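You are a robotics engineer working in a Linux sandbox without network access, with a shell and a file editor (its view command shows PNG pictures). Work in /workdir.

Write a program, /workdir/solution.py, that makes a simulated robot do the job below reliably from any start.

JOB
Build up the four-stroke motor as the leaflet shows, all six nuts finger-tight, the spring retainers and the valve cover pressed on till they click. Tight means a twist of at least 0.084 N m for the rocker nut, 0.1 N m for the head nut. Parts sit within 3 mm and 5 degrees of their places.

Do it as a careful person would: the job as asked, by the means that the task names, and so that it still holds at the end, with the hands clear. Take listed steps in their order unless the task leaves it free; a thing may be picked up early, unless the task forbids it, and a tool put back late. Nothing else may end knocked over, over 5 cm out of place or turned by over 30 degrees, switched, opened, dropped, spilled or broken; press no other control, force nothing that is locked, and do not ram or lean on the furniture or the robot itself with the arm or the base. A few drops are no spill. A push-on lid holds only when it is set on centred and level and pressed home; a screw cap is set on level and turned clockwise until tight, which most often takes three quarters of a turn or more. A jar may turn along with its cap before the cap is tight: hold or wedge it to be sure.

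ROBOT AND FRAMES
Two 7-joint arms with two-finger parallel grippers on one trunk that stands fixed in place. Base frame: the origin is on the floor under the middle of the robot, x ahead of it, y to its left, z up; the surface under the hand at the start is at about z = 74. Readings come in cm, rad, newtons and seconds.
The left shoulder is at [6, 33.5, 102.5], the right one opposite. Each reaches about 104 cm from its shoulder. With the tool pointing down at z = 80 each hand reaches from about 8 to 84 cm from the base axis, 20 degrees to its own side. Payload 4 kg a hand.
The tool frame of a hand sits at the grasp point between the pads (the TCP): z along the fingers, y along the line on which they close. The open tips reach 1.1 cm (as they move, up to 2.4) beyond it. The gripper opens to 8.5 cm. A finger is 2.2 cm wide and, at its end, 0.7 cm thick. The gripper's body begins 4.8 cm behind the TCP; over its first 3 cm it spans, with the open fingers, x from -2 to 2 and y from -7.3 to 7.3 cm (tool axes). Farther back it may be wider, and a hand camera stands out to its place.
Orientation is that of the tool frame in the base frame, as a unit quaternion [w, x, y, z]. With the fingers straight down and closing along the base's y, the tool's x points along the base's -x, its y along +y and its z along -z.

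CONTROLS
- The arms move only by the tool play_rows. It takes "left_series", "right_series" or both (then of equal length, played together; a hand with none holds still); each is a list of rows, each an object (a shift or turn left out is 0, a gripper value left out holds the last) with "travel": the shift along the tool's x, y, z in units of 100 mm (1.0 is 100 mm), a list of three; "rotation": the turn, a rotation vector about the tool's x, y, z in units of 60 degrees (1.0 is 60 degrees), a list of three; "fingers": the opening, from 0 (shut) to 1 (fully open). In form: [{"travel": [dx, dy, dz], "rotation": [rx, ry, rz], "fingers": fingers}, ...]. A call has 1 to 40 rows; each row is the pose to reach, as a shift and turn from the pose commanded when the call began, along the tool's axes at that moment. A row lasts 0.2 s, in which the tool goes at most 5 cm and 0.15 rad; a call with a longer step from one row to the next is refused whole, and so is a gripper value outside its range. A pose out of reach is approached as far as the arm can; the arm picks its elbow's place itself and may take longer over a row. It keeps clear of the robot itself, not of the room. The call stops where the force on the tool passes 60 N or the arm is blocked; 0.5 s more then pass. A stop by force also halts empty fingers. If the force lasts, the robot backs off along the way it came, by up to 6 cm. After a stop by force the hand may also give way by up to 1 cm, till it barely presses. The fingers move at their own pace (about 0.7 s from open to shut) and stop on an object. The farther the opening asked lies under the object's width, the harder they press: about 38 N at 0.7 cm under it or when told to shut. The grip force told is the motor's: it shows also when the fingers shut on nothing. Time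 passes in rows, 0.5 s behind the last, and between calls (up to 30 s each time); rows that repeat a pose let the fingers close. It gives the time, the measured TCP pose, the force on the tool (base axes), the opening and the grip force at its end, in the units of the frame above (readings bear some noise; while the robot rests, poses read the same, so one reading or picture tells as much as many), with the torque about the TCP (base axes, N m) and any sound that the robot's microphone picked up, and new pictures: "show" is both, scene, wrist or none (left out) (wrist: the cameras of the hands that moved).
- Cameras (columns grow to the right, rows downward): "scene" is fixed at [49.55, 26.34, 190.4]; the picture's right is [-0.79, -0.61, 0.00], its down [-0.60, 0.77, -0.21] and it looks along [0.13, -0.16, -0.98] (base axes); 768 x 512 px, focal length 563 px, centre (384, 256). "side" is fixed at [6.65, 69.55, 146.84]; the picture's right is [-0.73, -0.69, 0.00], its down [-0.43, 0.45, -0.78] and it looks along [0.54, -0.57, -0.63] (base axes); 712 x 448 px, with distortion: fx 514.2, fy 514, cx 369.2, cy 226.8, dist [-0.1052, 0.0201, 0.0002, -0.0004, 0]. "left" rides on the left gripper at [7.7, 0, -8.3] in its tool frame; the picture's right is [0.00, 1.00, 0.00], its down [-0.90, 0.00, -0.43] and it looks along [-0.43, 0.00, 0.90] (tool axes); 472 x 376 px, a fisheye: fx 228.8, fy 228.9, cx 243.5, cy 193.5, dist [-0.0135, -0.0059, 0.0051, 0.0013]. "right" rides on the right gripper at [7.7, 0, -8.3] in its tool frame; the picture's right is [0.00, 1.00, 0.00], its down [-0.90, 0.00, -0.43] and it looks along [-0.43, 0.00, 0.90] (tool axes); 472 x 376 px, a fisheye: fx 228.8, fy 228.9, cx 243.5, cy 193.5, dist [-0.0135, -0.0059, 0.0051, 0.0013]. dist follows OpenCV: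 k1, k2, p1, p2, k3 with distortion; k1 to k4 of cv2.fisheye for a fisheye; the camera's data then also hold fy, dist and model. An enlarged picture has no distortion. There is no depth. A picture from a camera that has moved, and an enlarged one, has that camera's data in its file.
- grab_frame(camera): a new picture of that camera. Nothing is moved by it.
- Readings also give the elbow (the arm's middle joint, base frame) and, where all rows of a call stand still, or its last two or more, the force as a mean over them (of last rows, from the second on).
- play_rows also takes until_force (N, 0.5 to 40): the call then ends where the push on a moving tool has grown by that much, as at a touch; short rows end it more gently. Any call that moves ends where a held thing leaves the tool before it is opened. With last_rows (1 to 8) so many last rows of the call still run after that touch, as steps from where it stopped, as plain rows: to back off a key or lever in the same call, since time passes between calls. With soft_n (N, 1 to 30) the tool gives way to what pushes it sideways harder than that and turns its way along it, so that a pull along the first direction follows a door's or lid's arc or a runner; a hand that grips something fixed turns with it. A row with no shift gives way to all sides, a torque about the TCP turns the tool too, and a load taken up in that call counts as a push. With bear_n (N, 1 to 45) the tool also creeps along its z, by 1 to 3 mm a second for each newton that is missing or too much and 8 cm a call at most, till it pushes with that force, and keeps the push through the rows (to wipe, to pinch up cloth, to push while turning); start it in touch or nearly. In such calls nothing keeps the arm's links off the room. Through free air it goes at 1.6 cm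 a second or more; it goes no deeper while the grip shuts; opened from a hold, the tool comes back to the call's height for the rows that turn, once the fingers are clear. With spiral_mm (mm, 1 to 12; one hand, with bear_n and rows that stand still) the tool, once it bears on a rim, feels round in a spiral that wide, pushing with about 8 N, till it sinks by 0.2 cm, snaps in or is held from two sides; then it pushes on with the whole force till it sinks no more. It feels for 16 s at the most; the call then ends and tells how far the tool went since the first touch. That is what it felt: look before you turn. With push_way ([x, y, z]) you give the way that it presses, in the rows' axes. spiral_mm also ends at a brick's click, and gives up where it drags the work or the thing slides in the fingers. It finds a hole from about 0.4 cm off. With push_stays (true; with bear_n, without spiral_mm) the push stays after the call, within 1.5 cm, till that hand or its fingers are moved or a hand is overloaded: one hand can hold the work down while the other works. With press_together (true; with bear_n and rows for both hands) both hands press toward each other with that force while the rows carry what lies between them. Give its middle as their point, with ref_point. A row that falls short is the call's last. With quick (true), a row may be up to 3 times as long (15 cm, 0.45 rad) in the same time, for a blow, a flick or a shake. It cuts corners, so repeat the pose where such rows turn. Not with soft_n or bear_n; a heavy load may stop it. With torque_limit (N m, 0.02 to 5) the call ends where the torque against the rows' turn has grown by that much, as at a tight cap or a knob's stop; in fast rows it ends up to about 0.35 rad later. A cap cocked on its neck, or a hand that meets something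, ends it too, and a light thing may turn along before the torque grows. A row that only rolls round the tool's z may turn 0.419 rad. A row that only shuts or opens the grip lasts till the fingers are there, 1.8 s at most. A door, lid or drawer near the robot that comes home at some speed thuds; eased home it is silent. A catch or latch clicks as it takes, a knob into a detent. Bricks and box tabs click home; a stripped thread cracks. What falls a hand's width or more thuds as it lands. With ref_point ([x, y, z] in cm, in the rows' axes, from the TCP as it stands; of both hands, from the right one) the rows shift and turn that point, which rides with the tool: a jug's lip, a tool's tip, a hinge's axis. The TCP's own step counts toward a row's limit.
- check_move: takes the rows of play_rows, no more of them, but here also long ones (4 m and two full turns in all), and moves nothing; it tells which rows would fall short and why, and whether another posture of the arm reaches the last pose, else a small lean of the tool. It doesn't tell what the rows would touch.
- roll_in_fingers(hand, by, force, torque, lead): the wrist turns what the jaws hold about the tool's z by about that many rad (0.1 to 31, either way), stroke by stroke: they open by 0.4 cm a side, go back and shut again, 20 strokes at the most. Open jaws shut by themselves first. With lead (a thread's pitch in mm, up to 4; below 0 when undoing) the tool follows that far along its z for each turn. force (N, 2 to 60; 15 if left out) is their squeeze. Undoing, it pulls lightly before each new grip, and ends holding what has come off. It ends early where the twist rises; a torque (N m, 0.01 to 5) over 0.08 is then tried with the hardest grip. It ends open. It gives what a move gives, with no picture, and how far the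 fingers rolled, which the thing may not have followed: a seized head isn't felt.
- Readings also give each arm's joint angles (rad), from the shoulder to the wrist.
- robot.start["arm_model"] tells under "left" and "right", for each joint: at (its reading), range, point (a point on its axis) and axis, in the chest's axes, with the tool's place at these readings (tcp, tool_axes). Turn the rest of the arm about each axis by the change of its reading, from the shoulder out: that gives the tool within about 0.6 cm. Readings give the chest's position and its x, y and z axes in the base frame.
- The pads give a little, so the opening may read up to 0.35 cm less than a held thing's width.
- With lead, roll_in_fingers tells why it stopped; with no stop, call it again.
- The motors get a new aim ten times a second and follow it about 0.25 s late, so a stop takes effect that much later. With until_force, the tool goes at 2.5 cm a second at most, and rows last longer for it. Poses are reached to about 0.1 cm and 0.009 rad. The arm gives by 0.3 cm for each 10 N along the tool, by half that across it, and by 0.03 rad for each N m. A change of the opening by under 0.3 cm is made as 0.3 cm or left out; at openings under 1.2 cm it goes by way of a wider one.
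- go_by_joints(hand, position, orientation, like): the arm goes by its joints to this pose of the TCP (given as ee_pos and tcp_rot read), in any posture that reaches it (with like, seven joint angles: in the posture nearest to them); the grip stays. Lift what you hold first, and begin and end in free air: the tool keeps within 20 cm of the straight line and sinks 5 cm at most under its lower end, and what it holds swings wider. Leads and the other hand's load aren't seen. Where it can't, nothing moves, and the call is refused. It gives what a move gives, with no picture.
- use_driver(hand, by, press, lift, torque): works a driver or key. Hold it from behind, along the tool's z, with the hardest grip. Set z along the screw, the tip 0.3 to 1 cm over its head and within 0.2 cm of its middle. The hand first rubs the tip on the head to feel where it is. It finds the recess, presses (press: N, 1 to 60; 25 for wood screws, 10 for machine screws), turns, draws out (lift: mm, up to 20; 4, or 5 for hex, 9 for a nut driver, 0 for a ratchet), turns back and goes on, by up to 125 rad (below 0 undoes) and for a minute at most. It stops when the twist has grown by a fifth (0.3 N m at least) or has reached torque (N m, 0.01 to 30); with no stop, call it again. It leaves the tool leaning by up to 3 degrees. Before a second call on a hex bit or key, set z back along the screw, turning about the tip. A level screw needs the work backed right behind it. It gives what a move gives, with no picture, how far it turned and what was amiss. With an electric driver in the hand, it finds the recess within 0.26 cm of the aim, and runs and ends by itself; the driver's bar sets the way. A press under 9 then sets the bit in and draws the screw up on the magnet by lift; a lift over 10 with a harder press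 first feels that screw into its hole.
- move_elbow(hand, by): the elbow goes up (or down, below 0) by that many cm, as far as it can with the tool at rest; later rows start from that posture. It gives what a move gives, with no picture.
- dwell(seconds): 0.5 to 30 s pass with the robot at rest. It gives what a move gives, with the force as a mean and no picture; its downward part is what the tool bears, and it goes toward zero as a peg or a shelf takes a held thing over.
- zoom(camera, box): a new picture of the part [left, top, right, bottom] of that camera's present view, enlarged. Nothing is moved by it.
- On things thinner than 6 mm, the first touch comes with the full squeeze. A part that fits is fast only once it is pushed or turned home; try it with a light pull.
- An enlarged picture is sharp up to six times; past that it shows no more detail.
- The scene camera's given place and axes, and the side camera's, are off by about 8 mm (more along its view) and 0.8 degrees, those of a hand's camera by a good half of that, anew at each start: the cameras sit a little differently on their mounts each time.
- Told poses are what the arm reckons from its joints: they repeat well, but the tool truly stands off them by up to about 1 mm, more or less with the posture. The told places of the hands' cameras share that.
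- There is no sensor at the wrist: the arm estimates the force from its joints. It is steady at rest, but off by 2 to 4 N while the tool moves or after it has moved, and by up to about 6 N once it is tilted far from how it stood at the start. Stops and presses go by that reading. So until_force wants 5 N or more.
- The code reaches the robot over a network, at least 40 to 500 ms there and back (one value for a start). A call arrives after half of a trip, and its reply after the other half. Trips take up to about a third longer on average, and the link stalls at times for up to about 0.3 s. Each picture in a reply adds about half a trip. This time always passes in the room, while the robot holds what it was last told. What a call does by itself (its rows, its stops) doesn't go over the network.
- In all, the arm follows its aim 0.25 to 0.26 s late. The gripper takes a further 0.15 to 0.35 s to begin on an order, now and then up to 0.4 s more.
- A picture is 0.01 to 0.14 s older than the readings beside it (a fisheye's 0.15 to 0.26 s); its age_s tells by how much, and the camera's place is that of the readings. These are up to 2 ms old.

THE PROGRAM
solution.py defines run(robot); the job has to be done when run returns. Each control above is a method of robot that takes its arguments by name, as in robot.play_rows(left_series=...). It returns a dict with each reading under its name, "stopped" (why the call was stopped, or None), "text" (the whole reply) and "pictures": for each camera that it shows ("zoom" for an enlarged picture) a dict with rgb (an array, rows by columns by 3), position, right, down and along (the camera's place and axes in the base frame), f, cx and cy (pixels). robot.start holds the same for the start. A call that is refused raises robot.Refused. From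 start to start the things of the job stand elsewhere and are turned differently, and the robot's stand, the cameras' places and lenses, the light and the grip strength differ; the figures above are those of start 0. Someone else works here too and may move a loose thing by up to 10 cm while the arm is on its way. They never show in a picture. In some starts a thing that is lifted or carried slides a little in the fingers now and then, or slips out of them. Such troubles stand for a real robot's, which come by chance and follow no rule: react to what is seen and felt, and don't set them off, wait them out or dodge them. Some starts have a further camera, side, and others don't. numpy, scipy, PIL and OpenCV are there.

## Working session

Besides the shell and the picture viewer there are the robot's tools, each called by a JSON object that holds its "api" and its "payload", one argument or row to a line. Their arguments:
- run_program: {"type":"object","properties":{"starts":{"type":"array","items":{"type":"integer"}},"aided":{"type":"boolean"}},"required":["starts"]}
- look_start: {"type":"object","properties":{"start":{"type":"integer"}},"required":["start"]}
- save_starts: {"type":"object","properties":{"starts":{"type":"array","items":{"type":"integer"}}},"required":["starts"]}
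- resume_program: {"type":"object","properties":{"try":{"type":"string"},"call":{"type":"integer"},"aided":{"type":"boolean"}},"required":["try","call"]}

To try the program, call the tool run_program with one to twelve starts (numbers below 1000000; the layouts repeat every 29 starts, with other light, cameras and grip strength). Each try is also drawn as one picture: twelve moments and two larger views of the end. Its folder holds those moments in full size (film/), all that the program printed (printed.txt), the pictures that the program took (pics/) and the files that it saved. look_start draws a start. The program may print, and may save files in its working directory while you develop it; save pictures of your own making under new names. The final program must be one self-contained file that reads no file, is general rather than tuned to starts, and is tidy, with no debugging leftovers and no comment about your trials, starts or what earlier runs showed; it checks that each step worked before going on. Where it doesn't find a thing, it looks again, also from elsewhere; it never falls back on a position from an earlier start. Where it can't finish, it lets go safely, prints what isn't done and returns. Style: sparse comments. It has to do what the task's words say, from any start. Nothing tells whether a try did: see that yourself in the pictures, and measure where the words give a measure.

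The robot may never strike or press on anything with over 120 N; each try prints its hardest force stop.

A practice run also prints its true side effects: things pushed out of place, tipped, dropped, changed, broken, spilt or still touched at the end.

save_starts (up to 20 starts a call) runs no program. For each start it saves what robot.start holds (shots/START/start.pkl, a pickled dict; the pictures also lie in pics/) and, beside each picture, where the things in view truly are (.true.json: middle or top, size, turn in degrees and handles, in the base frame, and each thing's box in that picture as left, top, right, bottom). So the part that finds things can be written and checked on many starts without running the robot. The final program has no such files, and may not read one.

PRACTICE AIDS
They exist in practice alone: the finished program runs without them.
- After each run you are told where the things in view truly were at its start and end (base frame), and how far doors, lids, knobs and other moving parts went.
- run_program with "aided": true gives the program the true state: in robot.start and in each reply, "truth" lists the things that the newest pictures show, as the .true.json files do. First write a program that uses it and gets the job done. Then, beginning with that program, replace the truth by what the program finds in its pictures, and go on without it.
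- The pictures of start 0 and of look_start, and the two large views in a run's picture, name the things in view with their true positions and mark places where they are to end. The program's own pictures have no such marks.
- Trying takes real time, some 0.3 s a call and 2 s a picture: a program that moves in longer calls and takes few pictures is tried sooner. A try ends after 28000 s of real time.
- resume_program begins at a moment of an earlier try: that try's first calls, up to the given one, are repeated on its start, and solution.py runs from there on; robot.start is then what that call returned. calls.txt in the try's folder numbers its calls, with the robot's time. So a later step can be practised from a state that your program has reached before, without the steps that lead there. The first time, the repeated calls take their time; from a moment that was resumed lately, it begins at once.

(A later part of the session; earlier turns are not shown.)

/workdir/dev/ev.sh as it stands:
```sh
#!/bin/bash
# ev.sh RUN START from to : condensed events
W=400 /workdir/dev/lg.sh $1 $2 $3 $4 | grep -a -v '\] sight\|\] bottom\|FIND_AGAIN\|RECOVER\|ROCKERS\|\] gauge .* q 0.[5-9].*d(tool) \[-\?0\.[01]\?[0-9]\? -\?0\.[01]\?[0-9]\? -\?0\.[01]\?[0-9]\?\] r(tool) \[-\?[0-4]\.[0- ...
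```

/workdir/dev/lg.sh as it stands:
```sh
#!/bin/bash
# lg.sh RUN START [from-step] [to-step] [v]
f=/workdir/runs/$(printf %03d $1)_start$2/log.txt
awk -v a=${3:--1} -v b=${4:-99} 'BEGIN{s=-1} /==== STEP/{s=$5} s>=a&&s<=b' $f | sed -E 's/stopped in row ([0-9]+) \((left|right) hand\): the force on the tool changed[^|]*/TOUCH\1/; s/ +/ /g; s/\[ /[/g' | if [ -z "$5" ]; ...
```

```bash
cd /workdir && dev/ev.sh 35 8 2 16 | cut -c1-170 | head -150
```

```text
[179] ==== STEP 2 head nut (-5.2, 3.8) real 325
[179] TAKE head nut [49.99 -9.38 74.8 ] q.67 left final cost .6 grip 0 slant 0 0
[182] locate head nut q .74 d [.08 .07 0. ] at [5.03 -9.48 74. ] TRUE head nut [-.03 -.02 -0. ] t0
[189] FORCED DROP head nut [49.62 -5.87 81.8 ]
[189] TROUBLE Trouble('forced drop') ['mount', 'put_on']
[198] inspect head nut q .76 d [.69 -.79 -0. ] at [5.67 -5.8 74. ] TRUE head nut [-.07 -0. -0. ] t0
[198] INSPECTED head nut True up 1.0 [.74 .44 .36 .76 .38 .37]
[198] TAKE head nut [5.67 -5.8 74.8 ] q.76 left final cost .6 grip 0 slant 0 0
[201] locate head nut q .74 d [-.05 .01 0. ] at [5.63 -5.77 74. ] TRUE head nut [-.03 -.03 -0. ] t0
[209] FORCED DROP head nut [49.1 -5.17 81.56]
[209] TROUBLE Trouble('forced drop') ['mount', 'put_on']
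[218] inspect head nut q -1 d [-1.69 -3.62 -.85] at [5.47 -1.42 74.85] TRUE head nut [.14 1.01 .05] t92
[218] INSPECTED head nut False up -.1 [.14 .31 .22 .33 .39 .22]
[247] inspect head nut q -1 d [0. 0. 0.] at [77.26 -27.01 74.85] TRUE blue valve spring [-6.55 8.72 .45] t0
[247] INSPECTED head nut False up -.1 [0 0 0]
[252] inspect head nut q -1 d [1.33 -1.27 .73] at [8.94 -13.17 74.85] TRUE head nut [-4.07 9.77 .05] t0
[252] INSPECTED head nut False up -.1 [.18 .34 .2 .1 .34 .07]
[258] inspect head nut q -1 d [.68 -1.94 -0. ] at [67.13 27.01 74.85] TRUE guide plate [-17.39 12.67 .05] t0
[258] INSPECTED head nut False up -.1 [.21 .32 .15 .13 .3 .11]
[258] STOCK sidesteps 4 MISSING ['head nut']
[258] TAKE head nut [56.87 -10. 74.8 ] q.65 left final cost .7 grip 0 slant 0 0
[261] locate head nut q .73 d [.13 .04 -0. ] at [56.88 -1.14 74. ] TRUE head nut [.02 .04 -0. ] t0
[268] FORCED DROP head nut [49.15 -6.35 81.55]
[268] TROUBLE Trouble('forced drop') ['mount', 'put_on']
[278] inspect head nut q .72 d [2.07 -.57 -.85] at [51.02 -7.41 74.85] TRUE head nut [.03 -.03 .05] t99
[278] INSPECTED head nut True up -.1 [.3 .56 .35 .22 .72 .3 ]
[278] TAKE head nut [76.99 -2.41 74.8 ] q.65 right SHIFT cost 2.9 grip 0 slant 12 12
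[284] locate head nut q .74 d [-.24 .04 -.05] at [76.87 -2.62 74. ] TRUE head nut [.03 .02 0. ] t0
[296] TAKE head nut [42. -6. 74.8] q.74 left final cost .6 grip 0 slant 0 0
[301] locate head nut q .74 d [-.17 -.08 0. ] at [41.92 -5.83 74. ] TRUE head nut [-.02 .03 0. ] t0
[308] gauge head nut q .69 d [.06 .05 .1 ] at [65.76 12.3 89.31] TRUE head nut [-.06 0. .09] t0
[316] ==== STEP 6 guide plate (0, 0) real 607
[316] TAKE guide plate [49.75 39.16 74.85] q.78 left final cost 3.6 grip 0 slant 2 2
[319] locate guide plate q .85 d [.09 .21 -0. ] at [5.49 39.9 74. ] TRUE guide plate [-.08 -.04 -.05] t0
[333] seat err [.03 -.07 -.08]
[337] check guide plate q .83 d [-.04 .01 .15] at [61.99 6.93 87.65] TRUE guide plate [-.03 .07 .1 ] t0
[337] ==== STEP 7 push rod (-1.9, 2.6) real 653
[337] TAKE push rod [65.89 -21.09 8.15] q.65 right final cost 1.9 grip 0 slant 12 12
[342] locate rod holder q .62 d [0. .11 -0. ] at [65.88 -18.85 74. ] TRUE push rod [-.08 -2.35 4.3 ] t2
[343] locate push rod q .57 d [.01 .07 0. ] at [65.91 -21.16 74.6 ] TRUE push rod [.05 -.06 -.05] t2
[350] FORCED DROP push rod [36.71 14.45 85.63]
[350] TROUBLE Trouble('forced drop') ['mount', 'put_on']
[359] inspect push rod q .59 d [2.49 6.37 .01] at [37.92 13.44 74.29] TRUE push rod [.93 -.24 .01] t90
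[359] INSPECTED push rod True up .0 [.51 .59]
[359] TAKE push rod [65.81 -16.39 8.15] q.65 right final cost 1.9 grip 0 slant 12 12
[362] locate rod holder q .63 d [.01 -.19 0. ] at [65.85 -18.66 74. ] TRUE push rod [.05 2.26 4.3 ] t0
[363] locate push rod q .55 d [.03 -.15 .01] at [65.81 -16.24 74.6 ] TRUE push rod [.1 -.04 -.05] t0
[377] seat err [-1.31 -.31 .27]
[381] check push rod q .57 d [-0. .03 -.02] at [64.48 8.88 78.77] TRUE push rod [.03 -.07 -.12] t0
[381] ==== STEP 9 spring (-1.9, -2.6) real 761
[381] TAKE spring [45.63 3.08 75.2 ] q.89 left final cost 1.1 grip 0 slant 6 6
[386] locate spring q .9 d [.11 .09 -.01] at [45.66 2.94 74. ] TRUE blue valve spring [.04 -.04 -0. ] t0
[393] FORCED DROP spring [4.34 4.56 81.66]
[393] TROUBLE Trouble('forced drop') ['mount', 'put_on']
[402] inspect spring q .92 d [.68 -.86 0. ] at [41.43 4.69 74. ] TRUE blue valve spring [-.03 -.09 0. ] t0
[402] INSPECTED spring True up 1.0 [.92 .51 .92 .48]
[402] TAKE spring [41.43 4.69 75.2 ] q.92 left final cost 1.1 grip 0 slant 6 6
[405] locate spring q .91 d [.03 .02 -0. ] at [41.45 4.66 74. ] TRUE blue valve spring [-.04 -.06 0. ] t0
[413] gauge spring q .82 d [-.02 .01 0. ] at [59.2 8.98 91.09] TRUE blue valve spring [.01 .03 .01] t0
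[419] seat err [.02 .02 -.06]
[423] check spring q .85 d [.02 -.05 .1 ] at [59.38 8.88 86.3 ] TRUE blue valve spring [.02 -.08 .1 ] t0
[423] ==== STEP 11 retainer (-1.9, -2.6) real 871
[423] TAKE retainer [71.28 -7.77 74.38] q.81 right final cost 2.9 grip 0 slant 0 0
[428] locate retainer q .8 d [-.12 .08 -0. ] at [71.2 -7.88 74. ] TRUE spring retainer [.1 -.02 .02] t0
[435] FORCED DROP retainer [39.29 2.09 79.11]
[435] TROUBLE Trouble('forced drop') ['mount', 'put_on']
[444] inspect retainer q .73 d [1.43 .61 -0. ] at [4.73 2.67 74. ] TRUE spring retainer [.07 .03 .02] t0
[444] INSPECTED retainer True up 1.0 [.75 .36 .77 .73 .29 .75]
[444] TAKE retainer [4.73 2.67 74.38] q.73 left final cost 2.0 grip 0 slant 0 0
[449] locate retainer q .86 d [.01 -.08 0. ] at [4.78 2.72 74. ] TRUE spring retainer [.02 -.02 .02] t0
[456] FORCED DROP retainer [38.74 1.81 79.87]
[456] TROUBLE Trouble('forced drop') ['mount', 'put_on']
[465] inspect retainer q .81 d [-.31 -.31 0. ] at [38.74 2.25 74. ] TRUE spring retainer [-.04 -.05 .03] t0
[465] INSPECTED retainer True up 1.0 [.8 .4 .78 .81 .35 .77]
[465] TAKE retainer [38.74 2.25 74.37] q.81 left final cost 2.1 grip 0 slant 0 0
[468] locate retainer q .86 d [-.04 .03 0. ] at [38.68 2.26 74. ] TRUE spring retainer [.02 -.06 .03] t0
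[475] FORCED DROP retainer [39.43 2.1 81.32]
[475] TROUBLE Trouble('forced drop') ['mount', 'put_on']
[483] inspect retainer q -1 d [0. 0. 0.] at [39.43 2.1 74. ] TRUE head nut [2.47 -8. .42] t0
[483] INSPECTED retainer False up 1.0 [.03 .07 .04]
[513] inspect retainer q .76 d [-.15 -.15 0. ] at [52.27 4.21 75.03] TRUE spring retainer [-.04 .02 -.03] t90
[513] INSPECTED retainer True up .0 [.25 .71 .27 .17 .76 .22]
[517] inspect head nut q -1 d [2.98 3.26 .86] at [51.99 7.98 74. ] TRUE head nut [.01 -.08 -0. ] t0
[517] INSPECTED head nut False up 1.0 [.36 .15 .21 .41 .18 .21]
[524] inspect head nut q -1 d [.67 -1.81 -.01] at [67.1 27. 74.85] TRUE push rod [-2.46 -17.42 9.45] t0
[524] INSPECTED head nut False up -.1 [.21 .31 .16 .13 .3 .13]
[527] inspect head nut q -1 d [0. 0. 0.] at [42.77 12.1 74.85] TRUE push rod [1.08 -1.46 -.45] t90
[527] INSPECTED head nut False up -.1 [.16 .24 .15]
[527] STOCK sidesteps 4 retainer(52,5,74,0).76 MISSING ['head nut']
[527] TAKE retainer [64.37 -5.5 74.38] q.77 left final cost 4.0 risk 1.0 grip 0 slant 2 2
[530] locate retainer q .81 d [-.04 .1 0. ] at [64.27 -5.55 74. ] TRUE spring retainer [.03 -.05 .03] t0
[538] gauge retainer q .82 d [-.01 -.02 -0. ] at [59.34 8.87 91.08] TRUE spring retainer [-.03 -.07 -.06] t0
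[543] seat err [-.03 -.02 -.05]
[551] PRESSED True
[552] check retainer q .85 d [-.03 0. .03] at [59.32 8.88 88.77] TRUE spring retainer [-.02 -.08 .06] t0
[552] ==== STEP 13 rocker (-1.9, .0) real 1187
[552] TAKE rocker [45.58 -17.9 74.6 ] q.84 left final cost .9 grip 0 slant 0 0
[555] locate rocker q .82 d [.07 -.03 -0. ] at [45.62 -17.96 74. ] TRUE rocker arm [-.02 -.04 -0. ] t0
[562] FORCED DROP rocker [39.35 -15.29 83.3 ]
[562] TROUBLE Trouble('forced drop') ['mount', 'put_on']
[572] inspect rocker q .71 d [.61 -4.87 -.04] at [43.88 -13.39 74. ] TRUE rocker arm [.12 .19 -0. ] t0
[572] INSPECTED rocker True up 1.0 [.52 .39 .53 .71 .45 .71]
[572] TAKE rocker [43.88 -13.39 74.6 ] q.71 left final cost 1.1 grip 0 slant 0 0
[575] locate rocker q .82 d [-.38 .04 -0. ] at [44.09 -13.08 74. ] TRUE rocker arm [-.09 -.12 0. ] t0
[582] FORCED DROP rocker [39.2 -16.43 81.04]
[582] TROUBLE Trouble('forced drop') ['mount', 'put_on']
[590] inspect rocker q -1 d [0. 0. 0.] at [39.2 -16.43 74. ] TRUE rocker arm [5.8 3.63 0. ] t0
[590] INSPECTED rocker False up 1.0 [.15 .17 .14]
[620] inspect rocker q .82 d [-.23 -.05 1.2 ] at [44.99 -12.75 74. ] TRUE rocker arm [.01 -.05 -0. ] t0
[620] INSPECTED rocker True up 1.0 [.8 .52 .73 .82 .48 .66]
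[624] inspect head nut q -1 d [-.55 -.74 -0. ] at [51.2 .31 74.85] TRUE head nut [-.16 -.1 .05] t92
[624] INSPECTED head nut False up -.1 [.35 .41 .35 .32 .37 .34]
[629] inspect head nut q .46 d [-2.18 -1.96 -.54] at [77.9 -33.09 74.85] TRUE blue valve spring [-6.52 14.4 .45] t0
[629] INSPECTED head nut True up -.1 [.16 .4 .16 .14 .46 .18]
[629] STOCK sidesteps 4 rocker(45,-13,74,1).82 head nut(78,-32,74,-0).46 MISSING []
[629] TAKE rocker [44.99 -12.75 74.6 ] q.82 left final cost .9 grip 0 slant 0 0
[635] locate rocker q .84 d [.05 -.01 -0. ] at [45.04 -12.75 74. ] TRUE rocker arm [-.04 -.05 0. ] t0
[648] seat err [-.11 .01 -.06]
[652] check rocker q .81 d [-.05 -.01 .06] at [61.96 8.89 89.74] TRUE rocker arm [.04 .01 .06] t0
[652] ==== STEP 15 rocker nut (-1.9, .0) real 1439
[652] TAKE rocker nut [59.96 -24.65 74.65] q.63 right UP cost 16.1 risk .3 grip 1 slant 45 45
[658] locate rocker nut q .78 d [-.2 -.1 -.2] at [59.44 -24.21 74.65] TRUE rocker nut [-.08 .11 -.05] t90
[670] TAKE rocker nut [38. 2. 74.94] q.78 left final cost .9 grip 0 slant 2 2
[676] locate rocker nut q .83 d [.04 .13 -0. ] at [37.93 1.88 74. ] TRUE rocker nut [-.03 .02 -.05] t0
[683] FORCED DROP rocker nut [38.77 1.3 8.21]
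[683] TROUBLE Trouble('forced drop') ['mount', 'put_on']
[692] inspect rocker nut q .75 d [2.11 -.27 -.03] at [39.5 0. 74.65] TRUE rocker nut [-.05 -.07 -.05] t90
[692] INSPECTED rocker nut True up .0 [.73 .3 .23 .75 .26 .21]
[692] TAKE rocker nut [39.95 -.83 74.65] q.75 right UP cost 15.2 grip 1 slant 45 45
[697] locate rocker nut q .72 d [-.08 -.03 -.08] at [39.53 -.12 74.65] TRUE rocker nut [-.08 .05 -.05] t90
[709] TAKE rocker nut [38. 2. 74.94] q.72 left final cost .9 grip 0 slant 2 2
[715] locate rocker nut q .83 d [.02 .03 -0. ] at [37.99 1.97 74. ] TRUE rocker nut [.01 .03 -.05] t0
```

```bash
cd /workdir && grep -a -h END runs/035*/log.txt runs/034*/log.txt | cut -c1-80; grep -a -n "TROUBLE" runs/035_start10/log.txt | tail -20 | cut -c1-160
```

```text
[902 1917s] END real 2843 cpu 163 mem 373 {'OPENBLAS_NUM_THREADS': '1', 'OMP_NUM
[391 555s] END real 794 cpu 61 mem 325 {'OPENBLAS_NUM_THREADS': '1', 'OMP_NUM_TH
[737 1181s] END real 1943 cpu 108 mem 371 {'OPENBLAS_NUM_THREADS': '1', 'OMP_NUM
[1353 1757s] END real 2735 cpu 231 mem 384 {'OPENBLAS_NUM_THREADS': '1', 'OMP_NU
[12127 13931s] END real 20906 cpu 1369 mem 341 {'OPENBLAS_NUM_THREADS': '1', 'OM
[907 2084s] END real 3481 cpu 90 mem 298 {'OPENBLAS_NUM_THREADS': '1', 'OMP_NUM_
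[1000 2380s] END real 4008 cpu 108 mem 287 {'OPENBLAS_NUM_THREADS': '1', 'OMP_NU
[12628 15064s] END real 22217 cpu 1622 mem 349 {'OPENBLAS_NUM_THREADS': '1', 'OM
[1320 2500s] END real 4166 cpu 166 mem 318 {'OPENBLAS_NUM_THREADS': '1', 'OMP_NU
[1148 2353s] END real 4067 cpu 131 mem 321 {'OPENBLAS_NUM_THREADS': '1', 'OMP_NU
[8301 10598s] END real 15281 cpu 2075 mem 339 {'OPENBLAS_NUM_THREADS': '1', 'OMP
[5629 6828s] END real 10105 cpu 471 mem 342 {'OPENBLAS_NUM_THREADS': '1', 'OMP_N
[2174 3518s] END real 5602 cpu 191 mem 338 {'OPENBLAS_NUM_THREADS': '1', 'OMP_NU
126:[192 230s] TROUBLE Trouble('forced drop') ['mount', 'put_on']
197:[253 332s] TROUBLE Trouble('forced drop') ['mount', 'put_on']
249:[297 410s] TROUBLE Trouble('forced drop') ['mount', 'put_on']
298:[339 485s] TROUBLE Trouble('the left arm did not get through') ['mount', 'put_on', 'travel', 'follow']
305:[344 492s] TROUBLE in recover Trouble('the left arm did not get through') ['recover', 'free_hands', 'put_down', 'travel', 'follow']
313:[350 500s] TROUBLE in recover Trouble('the left arm did not get through') ['recover', 'free_hands', 'put_down', 'travel', 'follow']
320:[355 507s] TROUBLE in recover Trouble('the left arm did not get through') ['recover', 'free_hands', 'put_down', 'travel', 'follow']
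327:[360 514s] TROUBLE in recover Trouble('the left arm did not get through') ['recover', 'free_hands', 'put_down', 'travel', 'follow']
334:[365 520s] TROUBLE in recover Trouble('the left arm did not get through') ['recover', 'free_hands', 'put_down', 'travel', 'follow']
341:[370 526s] TROUBLE in recover Trouble('the left arm did not get through') ['recover', 'free_hands', 'put_down', 'travel', 'follow']
348:[375 534s] TROUBLE in recover Trouble('the left arm did not get through') ['recover', 'free_hands', 'put_down', 'travel', 'follow']
```

```bash
cd /workdir && python dev/mv.py 35 8 '218,624,278,517,629' 5 300 >/dev/null; grep -n "def head_nut_shape" -A8 src/15_shape.py; grep -n "def hexagon" -A5 src/*.py
```

```text
240:def head_nut_shape():
241-    return Shape(0.1).peg(0, 0, 0.85, 0, 0.15).prism(HEXAGON, 0.15, 1.6).hole(0, 0, 0.44, 0, 1.6)
242-
243-
244-def rocker_nut_shape():
245-    return Shape(0.1).peg(0, 0, 0.55, 0, 0.98).prism(HEXAGON, 0.98, 1.89).hole(0, 0, 0.33, 0, 1.89)
246-
247-
248-def retainer_shape():
```

View /workdir/v/a.png

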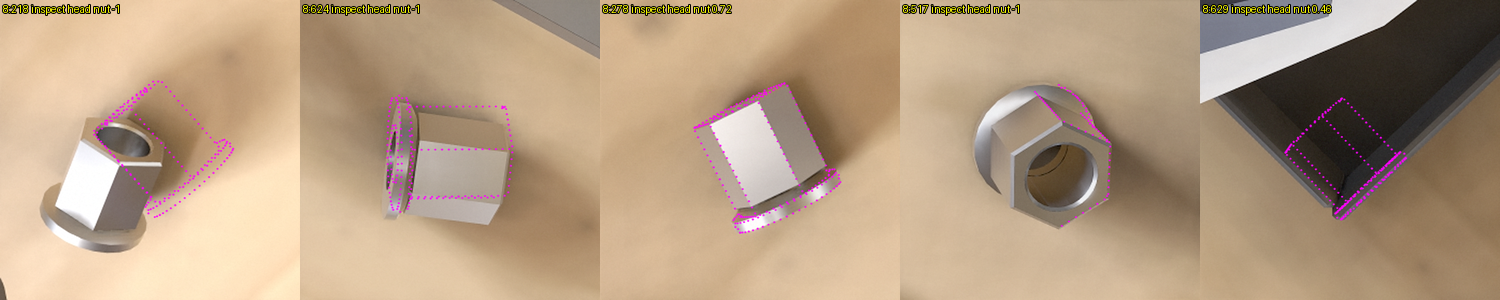

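```bash
cd /workdir && sed -n 283,312p runs/035_start10/log.txt | cut -c1-420
```

```text
[327 455s] check spring q 0.8 d(base) [-0.05 -0.03 -0.07] d(tool) [-0.01  0.05  0.07] r(tool) [ 0.1  0.  -0. ] at [59.43 13.91 86.33] TRUE blue valve spring [ 0.07 -0.01  0.07] y-109.0 t0 [86.4, 88.8]
[327 455s] ==== STEP 11 retainer (-1.9, -2.6) real 619
[327 455s] TAKE retainer [73.93  2.55 74.37] q0.82 left final cost 4.2 risk 1.0 fall 0.0 grip 0 slant 4 4 forced 0 roll -0.4 -0.2
[328 460s]    . l 13  g3.1 [74.19  2.59 79.18] e [ 0.02  0.04 -0.02] F [1.1 0.7 1. ] M0.09 w 3.13 0.1 q [ 0.4  1.4 -0.4  0.2  0.4  1.5 -0.5] 
[329 461s]    . dwell [74.22  2.55 79.24] e [0.05 0.   0.04] 
[330 462s]    . dwell [74.22  2.55 79.23] e [0.05 0.   0.03] 
[331 462s] locate retainer q 0.78 d(base) [-0.04 -0.02  0.  ] d(tool) [-0.04  0.02 -0.  ] r(tool) [-0.  0. -0.] at [73.9   2.53 74.  ] TRUE spring retainer [ 0.   -0.03  0.03] y-32.0 t0 [74.0, 74.7]
[332 464s]    . l 4   [74.16  2.52 78.47] e [ 0.02 -0.01  0.02] F [1.4 0.7 1. ] M0.09 w 3.13 0.1 q [ 0.4  1.4 -0.4  0.2  0.4  1.5 -0.5] 
[333 465s]    . l 6 {'until_force': 8}  [74.14  2.51 76.74] e [ 0.   -0.02  0.04] F [0.1 0.2 0.9] M0.09 w 3.13 0.0 q [ 0.4  1.4 -0.4  0.3  0.4  1.4 -0.5] 
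[334 467s]    . l 1  g1.3 [74.14  2.51 76.72] e [ 0.   -0.02  0.02] F [0.1 0.3 0.8] M0.09 w 1.91 30.3 q [ 0.4  1.4 -0.4  0.3  0.4  1.4 -0.5] 
[335 469s]    . l 4   [74.16  2.56 78.22] e [0.02 0.03 0.02] F [-0.5  0.4 -1.7] M-0.06 w 1.91 29.8 q [ 0.4  1.4 -0.4  0.2  0.4  1.5 -0.5] 
[336 478s]    . l 40   [39.95 12.03 79.33] e [-0.05  0.03 -0.03] F [0.6 0.7 1.2] M0.06 w 1.91 30.0 q [ 0.2  0.7 -0.8  2.2  1.3  0.7  1.3] 
[337 482s]    . l 28   [40.01 11.98 79.55] e [ 0.01 -0.02 -2.12] F [0.4 1.9 0.2] M-0.01 w 1.91 30.1 q [-0.1  1.1 -1.4  2.2  1.5  1.3  3.1] left hand out of reach, approached as far as the arm can: row 16 (row 16: joint 7 at its end (1 is at the shoulder); short by 0.1 cm and 0.087 rad)
[338 484s]    . l 14   [39.95 12.07 79.51] e [-0.05  0.07 -2.16] F [0.9 0.5 0.3] M0.01 w 1.91 30.4 q [-0.1  1.4 -1.6  2.2  1.6  1.7  3.1] left hand out of reach, approached as far as the arm can: row 2 (row 2: joint 7 at its end (1 is at the shoulder); short by 0.1 cm and 0.07 rad)
[339 485s]    . l 14   [40.01 12.11 79.6 ] e [ 0.01  0.11 -2.07] F [-0.1  1.   0.7] M0.01 w 1.91 30.6 q [-0.1  1.4 -1.6  2.2  1.6  1.7  3.1] left hand out of reach, approached as far as the arm can: row 2 (row 2: joint 7 at its end (1 is at the shoulder); short by 0.1 cm and 0.07 rad)
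[339 485s] TROUBLE Trouble('the left arm did not get through') ['mount', 'put_on', 'travel', 'follow']
[339 485s] RECOVER
[340 486s]    . dwell [40.01 12.09 79.58] e [ 0.   -0.02 -0.02] 
[341 488s]    . l 5   [39.96 12.09 79.55] e [-0.05 -0.02 -0.05] F [0.8 1.3 0.7] M0.05 w 1.91 30.3 q [-0.1  1.4 -1.6  2.2  1.6  1.6  2.6] 
[342 491s]    . l 27   [43.13 10.22 86.28] e [-31.01   7.69   7.56] F [-0.6  1.1 -1.8] M-0.11 w 1.91 31.0 q [-0.   1.5 -2.   2.   1.6  2.1  3.1] left hand out of reach, approached as far as the arm can: row 7 (row 7: joint 6, 7 at its end (1 is at the shoulder); short by 0.7 cm and 0.017 rad)
[343 492s]    . l 21   [43.11 10.21 86.35] e [-31.03   7.68   7.63] F [-0.6  1.1 -1.8] M-0.08 w 1.91 30.4 q [-0.   1.5 -2.   2.   1.6  2.1  3.1] left hand out of reach, approached as far as the arm can: row 1 (row 1: joint 6, 7 at its end (1 is at the shoulder); short by 0.6 cm and 0.017 rad)
[344 492s]    . l 21   [43.11 10.22 86.35] e [-31.03   7.69   7.63] F [-0.7  1.  -1.8] M-0.08 w 1.91 29.9 q [-0.   1.5 -2.   2.   1.6  2.1  3.1] left hand out of reach, approached as far as the arm can: row 1 (row 1: joint 6, 7 at its end (1 is at the shoulder); short by 0.6 cm and 0.017 rad)
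[344 492s] TROUBLE in recover Trouble('the left arm did not get through') ['recover', 'free_hands', 'put_down', 'travel', 'follow']
[344 492s] RECOVER
[345 494s]    . dwell [43.13 10.23 86.47] e [0.02 0.01 0.12] 
[346 495s]    . dwell [43.13 10.23 86.47] e [0.02 0.01 0.12] 
[347 496s]    . l 5   [43.12 10.28 86.47] e [-0.01  0.05  0.  ] F [ 0.7  1.  -1.1] M-0.02 w 1.91 30.6 q [-0.1  1.3 -1.8  2.   1.5  1.8  2.6] 
[348 498s]    . l 26   [45.61  8.75 90.39] e [-28.53   6.22  11.67] F [-0.5  0.7  0.3] M0.09 w 1.91 30.2 q [-0.   1.4 -2.   1.8  1.5  2.   3.1] left hand out of reach, approached as far as the arm can: row 6 (row 6: joint 6, 7 at its end (1 is at the shoulder); short by 1.0 cm and 0.122 rad)
[349 500s]    . l 22   [45.78  8.73 90.49] e [-28.36   6.2   11.77] F [-0.7  0.9 -0.3] M0.02 w 1.91 30.6 q [-0.   1.4 -2.   1.8  1.5  2.   3.1] left hand out of reach, approached as far as the arm can: row 2 (row 2: joint 6, 7 at its end (1 is at the shoulder); short by 1.0 cm and 0.122 rad)
[350 500s]    . l 22   [45.72  8.71 90.45] e [-28.42   6.18  11.73] F [0.  1.5 0.1] M-0.01 w 1.91 30.4 q [-0.   1.5 -2.   1.8  1.5  2.   3.1] left hand out of reach, approached as far as the arm can: row 2 (row 2: joint 6, 7 at its end (1 is at the shoulder); short by 1.0 cm and 0.122 rad)
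```

```bash
cd /workdir && dev/ev.sh 35 8 17 17 | cut -c1-170 | head -40; dev/ev.sh 35 11 2 17 | grep -a -v "locate\|seat err\|TROUBLE Trouble('forced" | cut -c1-150 | head -90
```

```text
[730] ==== STEP 17 cover (0, 0) real 1666
[733] TAKE cover [67.79 51.2 77.65] q.83 left final cost .8 grip 0 slant 0 0
[736] locate cover q .77 d [.12 .19 .01] at [67.66 51.02 73.99] TRUE push rod [-3.16 -42.22 6.56] t0
[743] FORCED DROP cover [41.31 -21.29 84.39]
[743] TROUBLE Trouble('forced drop') ['mount', 'put_on']
[752] inspect cover q -1 d [0. 0. 0.] at [41.31 -21.29 74. ] TRUE rocker arm [11.39 -4.71 -3.05] t0
[752] INSPECTED cover False up 1.0 [.07 .22 .17 .06]
[782] inspect cover q .81 d [-.04 .13 0. ] at [47.82 -3.8 81.3 ] TRUE head nut [4.98 -3. -2.95] t95
[782] INSPECTED cover True up -1.0 [.45 .61 .54 .9 .31 .53 .45 .81]
[782] STOCK sidesteps 4 cover(48,-4,74,-1).81 MISSING []
[782] TAKE cover [47.82 -3.8 77.65] q.81 left UP cost 13.4 grip 3 slant 45 45
[787] locate cover q .88 d [-.19 -.11 -.2 ] at [48. -3.56 81.3 ] TRUE head nut [4.8 -3.24 -2.95] t95
[804] inspect cover q -1 d [3.93 -6.37 -3.59] at [41.88 -2.26 81.3 ] TRUE rocker arm [1.82 -5.74 -3.05] t0
[804] INSPECTED cover False up -1.0 [.27 .32 .25 .46 .21 .29 .23 .41]
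[834] inspect cover q -1 d [.06 .13 0. ] at [42.18 -19.1 81.3 ] TRUE rocker arm [1.52 -6.89 -3.05] t0
[834] INSPECTED cover False up -1.0 [.27 .36 .37 .58 .2 .26 .28 .42]
[838] inspect cover q -1 d [-1.83 -.99 -3.5 ] at [41.69 -19.27 81.3 ] TRUE rocker arm [11.01 -6.73 -3.05] t0
[838] INSPECTED cover False up -1.0 [.23 .22 .18 .47 .2 .32 .23 .34]
[838] STOCK sidesteps 4 MISSING ['cover']
[838] SURVEY 
[955] inspect head nut q .64 d [-.06 .13 -0. ] at [51.99 -6.44 74.85] TRUE head nut [.07 -.07 -.05] t95
[955] INSPECTED head nut True up -.1 [.27 .65 .32 .26 .64 .29]
[955] STOCK sidesteps 3 head nut(53,-7,74,-0).64 MISSING ['cover']
[955] SURVEY 
[1071] inspect cover q .59 d [3.4 3.42 -2.75] at [65.29 -74.67 81.3 ] TRUE rocker arm [-12.59 48.67 -3.05] t0
[1071] INSPECTED cover True up -1.0 [.35 .15 .43 .63 .28 .35 .41 .59]
[1071] STOCK sidesteps 2 cover(65,-75,74,-1).59 MISSING []
[1071] TAKE cover [65.29 -74.67 77.65] q.59 right SHIFT cost 2.8 risk 1.0 grip 3 slant 10 10
[1074] locate cover q .51 d [.98 -.36 .17] at [66.29 -74.3 81.3 ] TRUE rocker arm [-13.59 48.3 -3.05] t0
[1074] NOT TAKEN
[1074] TAKE cover [66.29 -74.3 77.65] q.51 right SHIFT cost 2.9 risk 1.0 grip 3 slant 10 10
[1077] locate cover q .4 d [.67 .01 .12] at [66.97 -74.28 81.3 ] TRUE rocker arm [-14.27 48.28 -3.05] t0
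[1086] inspect cover q .56 d [.69 1.9 .18] at [64.95 -74.47 81.3 ] TRUE rocker arm [-12.25 48.47 -3.05] t0
[1086] INSPECTED cover True up -1.0 [.33 .21 .19 .56 .23 .38 .3 .56]
[1086] NOT TAKEN
[1086] MAKE_ROOM 
[1086] SURVEY 
[1204] inspect cover q -1 d [-.11 1.27 -.03] at [43.24 -2.22 77.8 ] TRUE rocker arm [13.1 -5.59 -3.2 ] t0
[1204] INSPECTED cover False up -.0 [.21 .46 .32 .45 .24 .39 .26 .34]
[1204] STOCK sidesteps 1 MISSING ['cover']
[199] ==== STEP 2 head nut (-5.2, 3.8) real 351
[199] TAKE head nut [54. -0. 74.8] q.71 left final cost .9 grip 0 slant 0 0
[209] FORCED DROP head nut [55.23 .78 82.11]
[218] inspect head nut q .49 d [-.32 -2.22 -.85] at [56.06 2.87 74.85] TRUE head nut [.11 -.18 .05] t92
[218] INSPECTED head nut True up -.1 [.26 .45 .29 .28 .49 .27]
[218] TAKE head nut [45. 1.32 74.8 ] q.56 left final cost .9 grip 0 slant 0 0
[236] ==== STEP 6 guide plate (0, 0) real 435
[236] TAKE guide plate [49.38 53.77 74.85] q.80 left final cost 3.3 grip 0 slant 2 2
[257] check guide plate q .89 d [.03 -.02 -.03] at [66.97 17. 87.83] TRUE guide plate [.07 -.1 -.07] t0
[257] ==== STEP 7 push rod (-1.9, 2.6) real 476
[257] TAKE push rod [78.19 -17.55 8.15] q.65 right final cost 1.9 grip 0 slant 30 30
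[270] FORCED DROP push rod [4.79 -15.64 85.25]
[280] inspect push rod q .54 d [-6.63 -1.66 -.01] at [28.67 -17.51 74.29] TRUE push rod [-.35 -.05 .01] t90
[280] INSPECTED push rod True up .0 [.4 .54]
[280] TAKE push rod [78.43 -12.86 8.15] q.65 right final cost 11.0 grip 0 slant 30 30
[284] NOT TAKEN
[284] TAKE push rod [78.42 -12.48 8.14] q.64 right final cost 1.8 risk .3 grip 0 slant 27 30
[297] gauge push rod q .7 d [-.22 -.01 .17] at [69.84 18.96 89.23] TRUE push rod [-0. -.02 .02] t0
[307] check push rod q .66 d [-.07 .02 -.15] at [69.66 18.9 78.92] TRUE push rod [.06 0. -.27] t2
[307] ==== STEP 9 spring (-1.9, -2.6) real 602
[307] TAKE spring [44.77 5.98 75.2 ] q.89 left final cost 1.1 grip 0 slant 6 6
[319] FORCED DROP spring [49.32 11.3 82.4 ]
[328] inspect spring q .69 d [1.14 -1.76 -.98] at [51.19 12.25 74.98] TRUE blue valve spring [.09 -.08 .02] t90
[328] INSPECTED spring True up .0 [.43 .64 .42 .69]
[328] TAKE spring [65.28 2.16 75.2 ] q.90 left final cost 1.5 grip 0 slant 6 6
[349] check spring q .82 d [-.01 -0. .02] at [64.37 18.92 86.38] TRUE blue valve spring [.13 -.02 .02] t0
[349] ==== STEP 11 retainer (-1.9, -2.6) real 688
[349] TAKE retainer [44.39 -3.72 74.37] q.76 left final cost 1.8 grip 0 slant 0 0
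[359] FORCED DROP retainer [51.24 -6.45 8.7 ]
[368] inspect retainer q .8 d [3.81 -1.83 -.75] at [55.24 -7.83 74.75] TRUE spring retainer [.06 .03 .03] t180
[368] INSPECTED retainer True up -1.0 [.65 .19 .88 .57 .22 .8 ]
[368] TAKE retainer [61.33 -9.43 74.37] q.84 left final cost 2.3 grip 0 slant 0 0
[393] PRESSED True
[394] check retainer q .83 d [.01 .02 -.03] at [64.37 18.91 88.83] TRUE spring retainer [.02 -.01 -0. ] t0
[394] ==== STEP 13 rocker (-1.9, .0) real 805
[394] TAKE rocker [54.4 -18.73 74.6 ] q.80 left final cost 1.5 grip 0 slant 2 2
[404] FORCED DROP rocker [37.2 8.43 8.41]
[413] inspect rocker q .77 d [.2 -1.19 -0. ] at [38.18 9.13 74. ] TRUE rocker arm [.02 -.03 0. ] t0
[413] INSPECTED rocker True up 1.0 [.81 .5 .67 .77 .45 .53]
[413] TAKE rocker [38.18 9.13 74.6 ] q.77 left final cost 1.4 grip 0 slant 0 0
[423] FORCED DROP rocker [37.42 8.66 83.79]
[432] inspect rocker q .68 d [-4.2 -2.97 -1.21] at [36.54 13.73 75.2 ] TRUE rocker arm [.06 -.03 0. ] t180
[432] INSPECTED rocker True up -1.0 [.45 .28 .69 .39 .35 .68]
[432] TAKE rocker [55.62 19.13 74.6 ] q.84 right SHIFT cost 3.3 grip 1 slant 16 16
[441] inspect rocker q .67 d [4.77 -2.87 -.02] at [56.86 24.42 75.2 ] TRUE rocker arm [.04 1.28 -0. ] t0
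[441] INSPECTED rocker True up -1.0 [.52 .21 .56 .62 .52 .67]
[441] NOT TAKEN
[441] TAKE rocker [56.86 24.42 74.6 ] q.67 right UP cost 13.8 grip 3 slant 45 45
[444] NOT TAKEN
[444] TAKE rocker [56.68 25.69 74.6 ] q.78 right UP cost 13.9 grip 3 slant 45 45
[457] inspect rocker q .86 d [-.06 .23 1.22] at [57. 25.44 74. ] TRUE rocker arm [-0. -.04 -0. ] t0
[457] INSPECTED rocker True up 1.0 [.87 .65 .85 .86 .59 .82]
[457] NOT TAKEN
[457] TAKE rocker [57. 25.44 74.6 ] q.86 left final cost 3.0 grip 0 slant 16 16
[470] FORCED DROP rocker [36.96 -3.95 82.52]
[479] inspect rocker q .76 d [1.24 -1.02 -0. ] at [38.57 -4.11 74. ] TRUE rocker arm [.03 -.09 -0. ] t0
[479] INSPECTED rocker True up 1.0 [.75 .5 .7 .76 .43 .62]
[479] TAKE rocker [38.57 -4.11 74.6 ] q.76 left final cost 1.0 grip 0 slant 0 0
[499] check rocker q .84 d [-.01 .01 .06] at [66.95 18.83 89.74] TRUE rocker arm [.15 -.02 .06] t0
[499] ==== STEP 15 rocker nut (-1.9, .0) real 1080
[499] TAKE rocker nut [65.57 -8.6 74.65] q.59 right UP cost 14.7 grip 1 slant 55 35
[516] TAKE rocker nut [44. -8. 74.94] q.72 left final cost .8 grip 0 slant 2 2
[529] FORCED DROP rocker nut [45.47 -8.44 79.49]
[538] inspect rocker nut q .8 d [-1.92 .71 -1.25] at [42.67 -7.59 75.89] TRUE head nut [2.33 8.79 -.15] t0
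[538] INSPECTED rocker nut True up -1.0 [.36 .36 .76 .34 .32 .8 ]
[538] TAKE rocker nut [42.67 -7.59 74.95] q.80 left UP cost 14.1 grip 3 slant 40 50
[557] inspect rocker nut q .75 d [-.1 -.02 0. ] at [44.19 -7. 74.65] TRUE head nut [1.07 9.11 .15] t0
[557] INSPECTED rocker nut True up .0 [.72 .26 .2 .75 .26 .19]
[557] TAKE rocker nut [74.91 -3.42 74.65] q.51 right UP cost 14.9 risk .3 grip 1 slant 50 40
[574] TAKE rocker nut [36. -2. 74.94] q.78 left final cost .8 grip 0 slant 2 2
[596] ==== STEP 17 cover (0, 0) real 1347
[599] TAKE cover [71.78 54.89 77.65] q.84 left final cost 1.0 grip 0 slant 4 4
[609] FORCED DROP cover [47.54 27.6 83.22]
[618] inspect cover q .82 d [2.86 -4.6 0. ] at [5.39 32.22 74. ] TRUE blue valve spring [1.91 -19.42 -2.65] t90
[618] INSPECTED cover True up 1.0 [.2 .27 .32 .27 .82 .38 .54 .5 ]
[621] TAKE cover [5.39 32.22 77.65] q.82 left final cost .7 grip 0 slant 0 0
[631] FORCED DROP cover [48.43 28.41 84.12]
[639] inspect cover q -1 d [0. 0. 0.] at [48.43 28.41 74. ] TRUE blue valve spring [3.87 -15.61 -2.65] t90
[639] INSPECTED cover False up 1.0 [.04 .13 .06 .07]
[667] inspect cover q .77 d [.02 .06 -0. ] at [29.67 52.82 77.8 ] TRUE rocker arm [5.74 -35.67 -3.2 ] t180
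[667] INSPECTED cover True up -.0 [.27 .83 .5 .53 .22 .77 .45 .46]
[667] STOCK sidesteps 4 cover(31,49,74,-0).77 MISSING []
[667] TAKE cover [3.86 49.37 77.8 ] q.77 right UP cost 13.4 grip 1 slant 45 45
[680] gauge cover q .69 d [-.06 .02 .37] at [45.91 26.3 75.82] TRUE blue valve spring [6.36 -13.36 -4.46] t90
[692] TAKE cover [46. 26. 77.65] q.70 left final cost .8 grip 0 slant 0 0
[729] PRESSED True
[730] check cover q .82 d [.01 .06 .05] at [67. 16.94 86.35] TRUE rocker arm [.1 1.76 .4 ] t0
[730] WITHDRAW 
[737] END real 1943 cpu 108 mem 371 {'OPENBLAS_NUM_THREADS': '1', 'OMP_NUM_THREADS': '1'}
```

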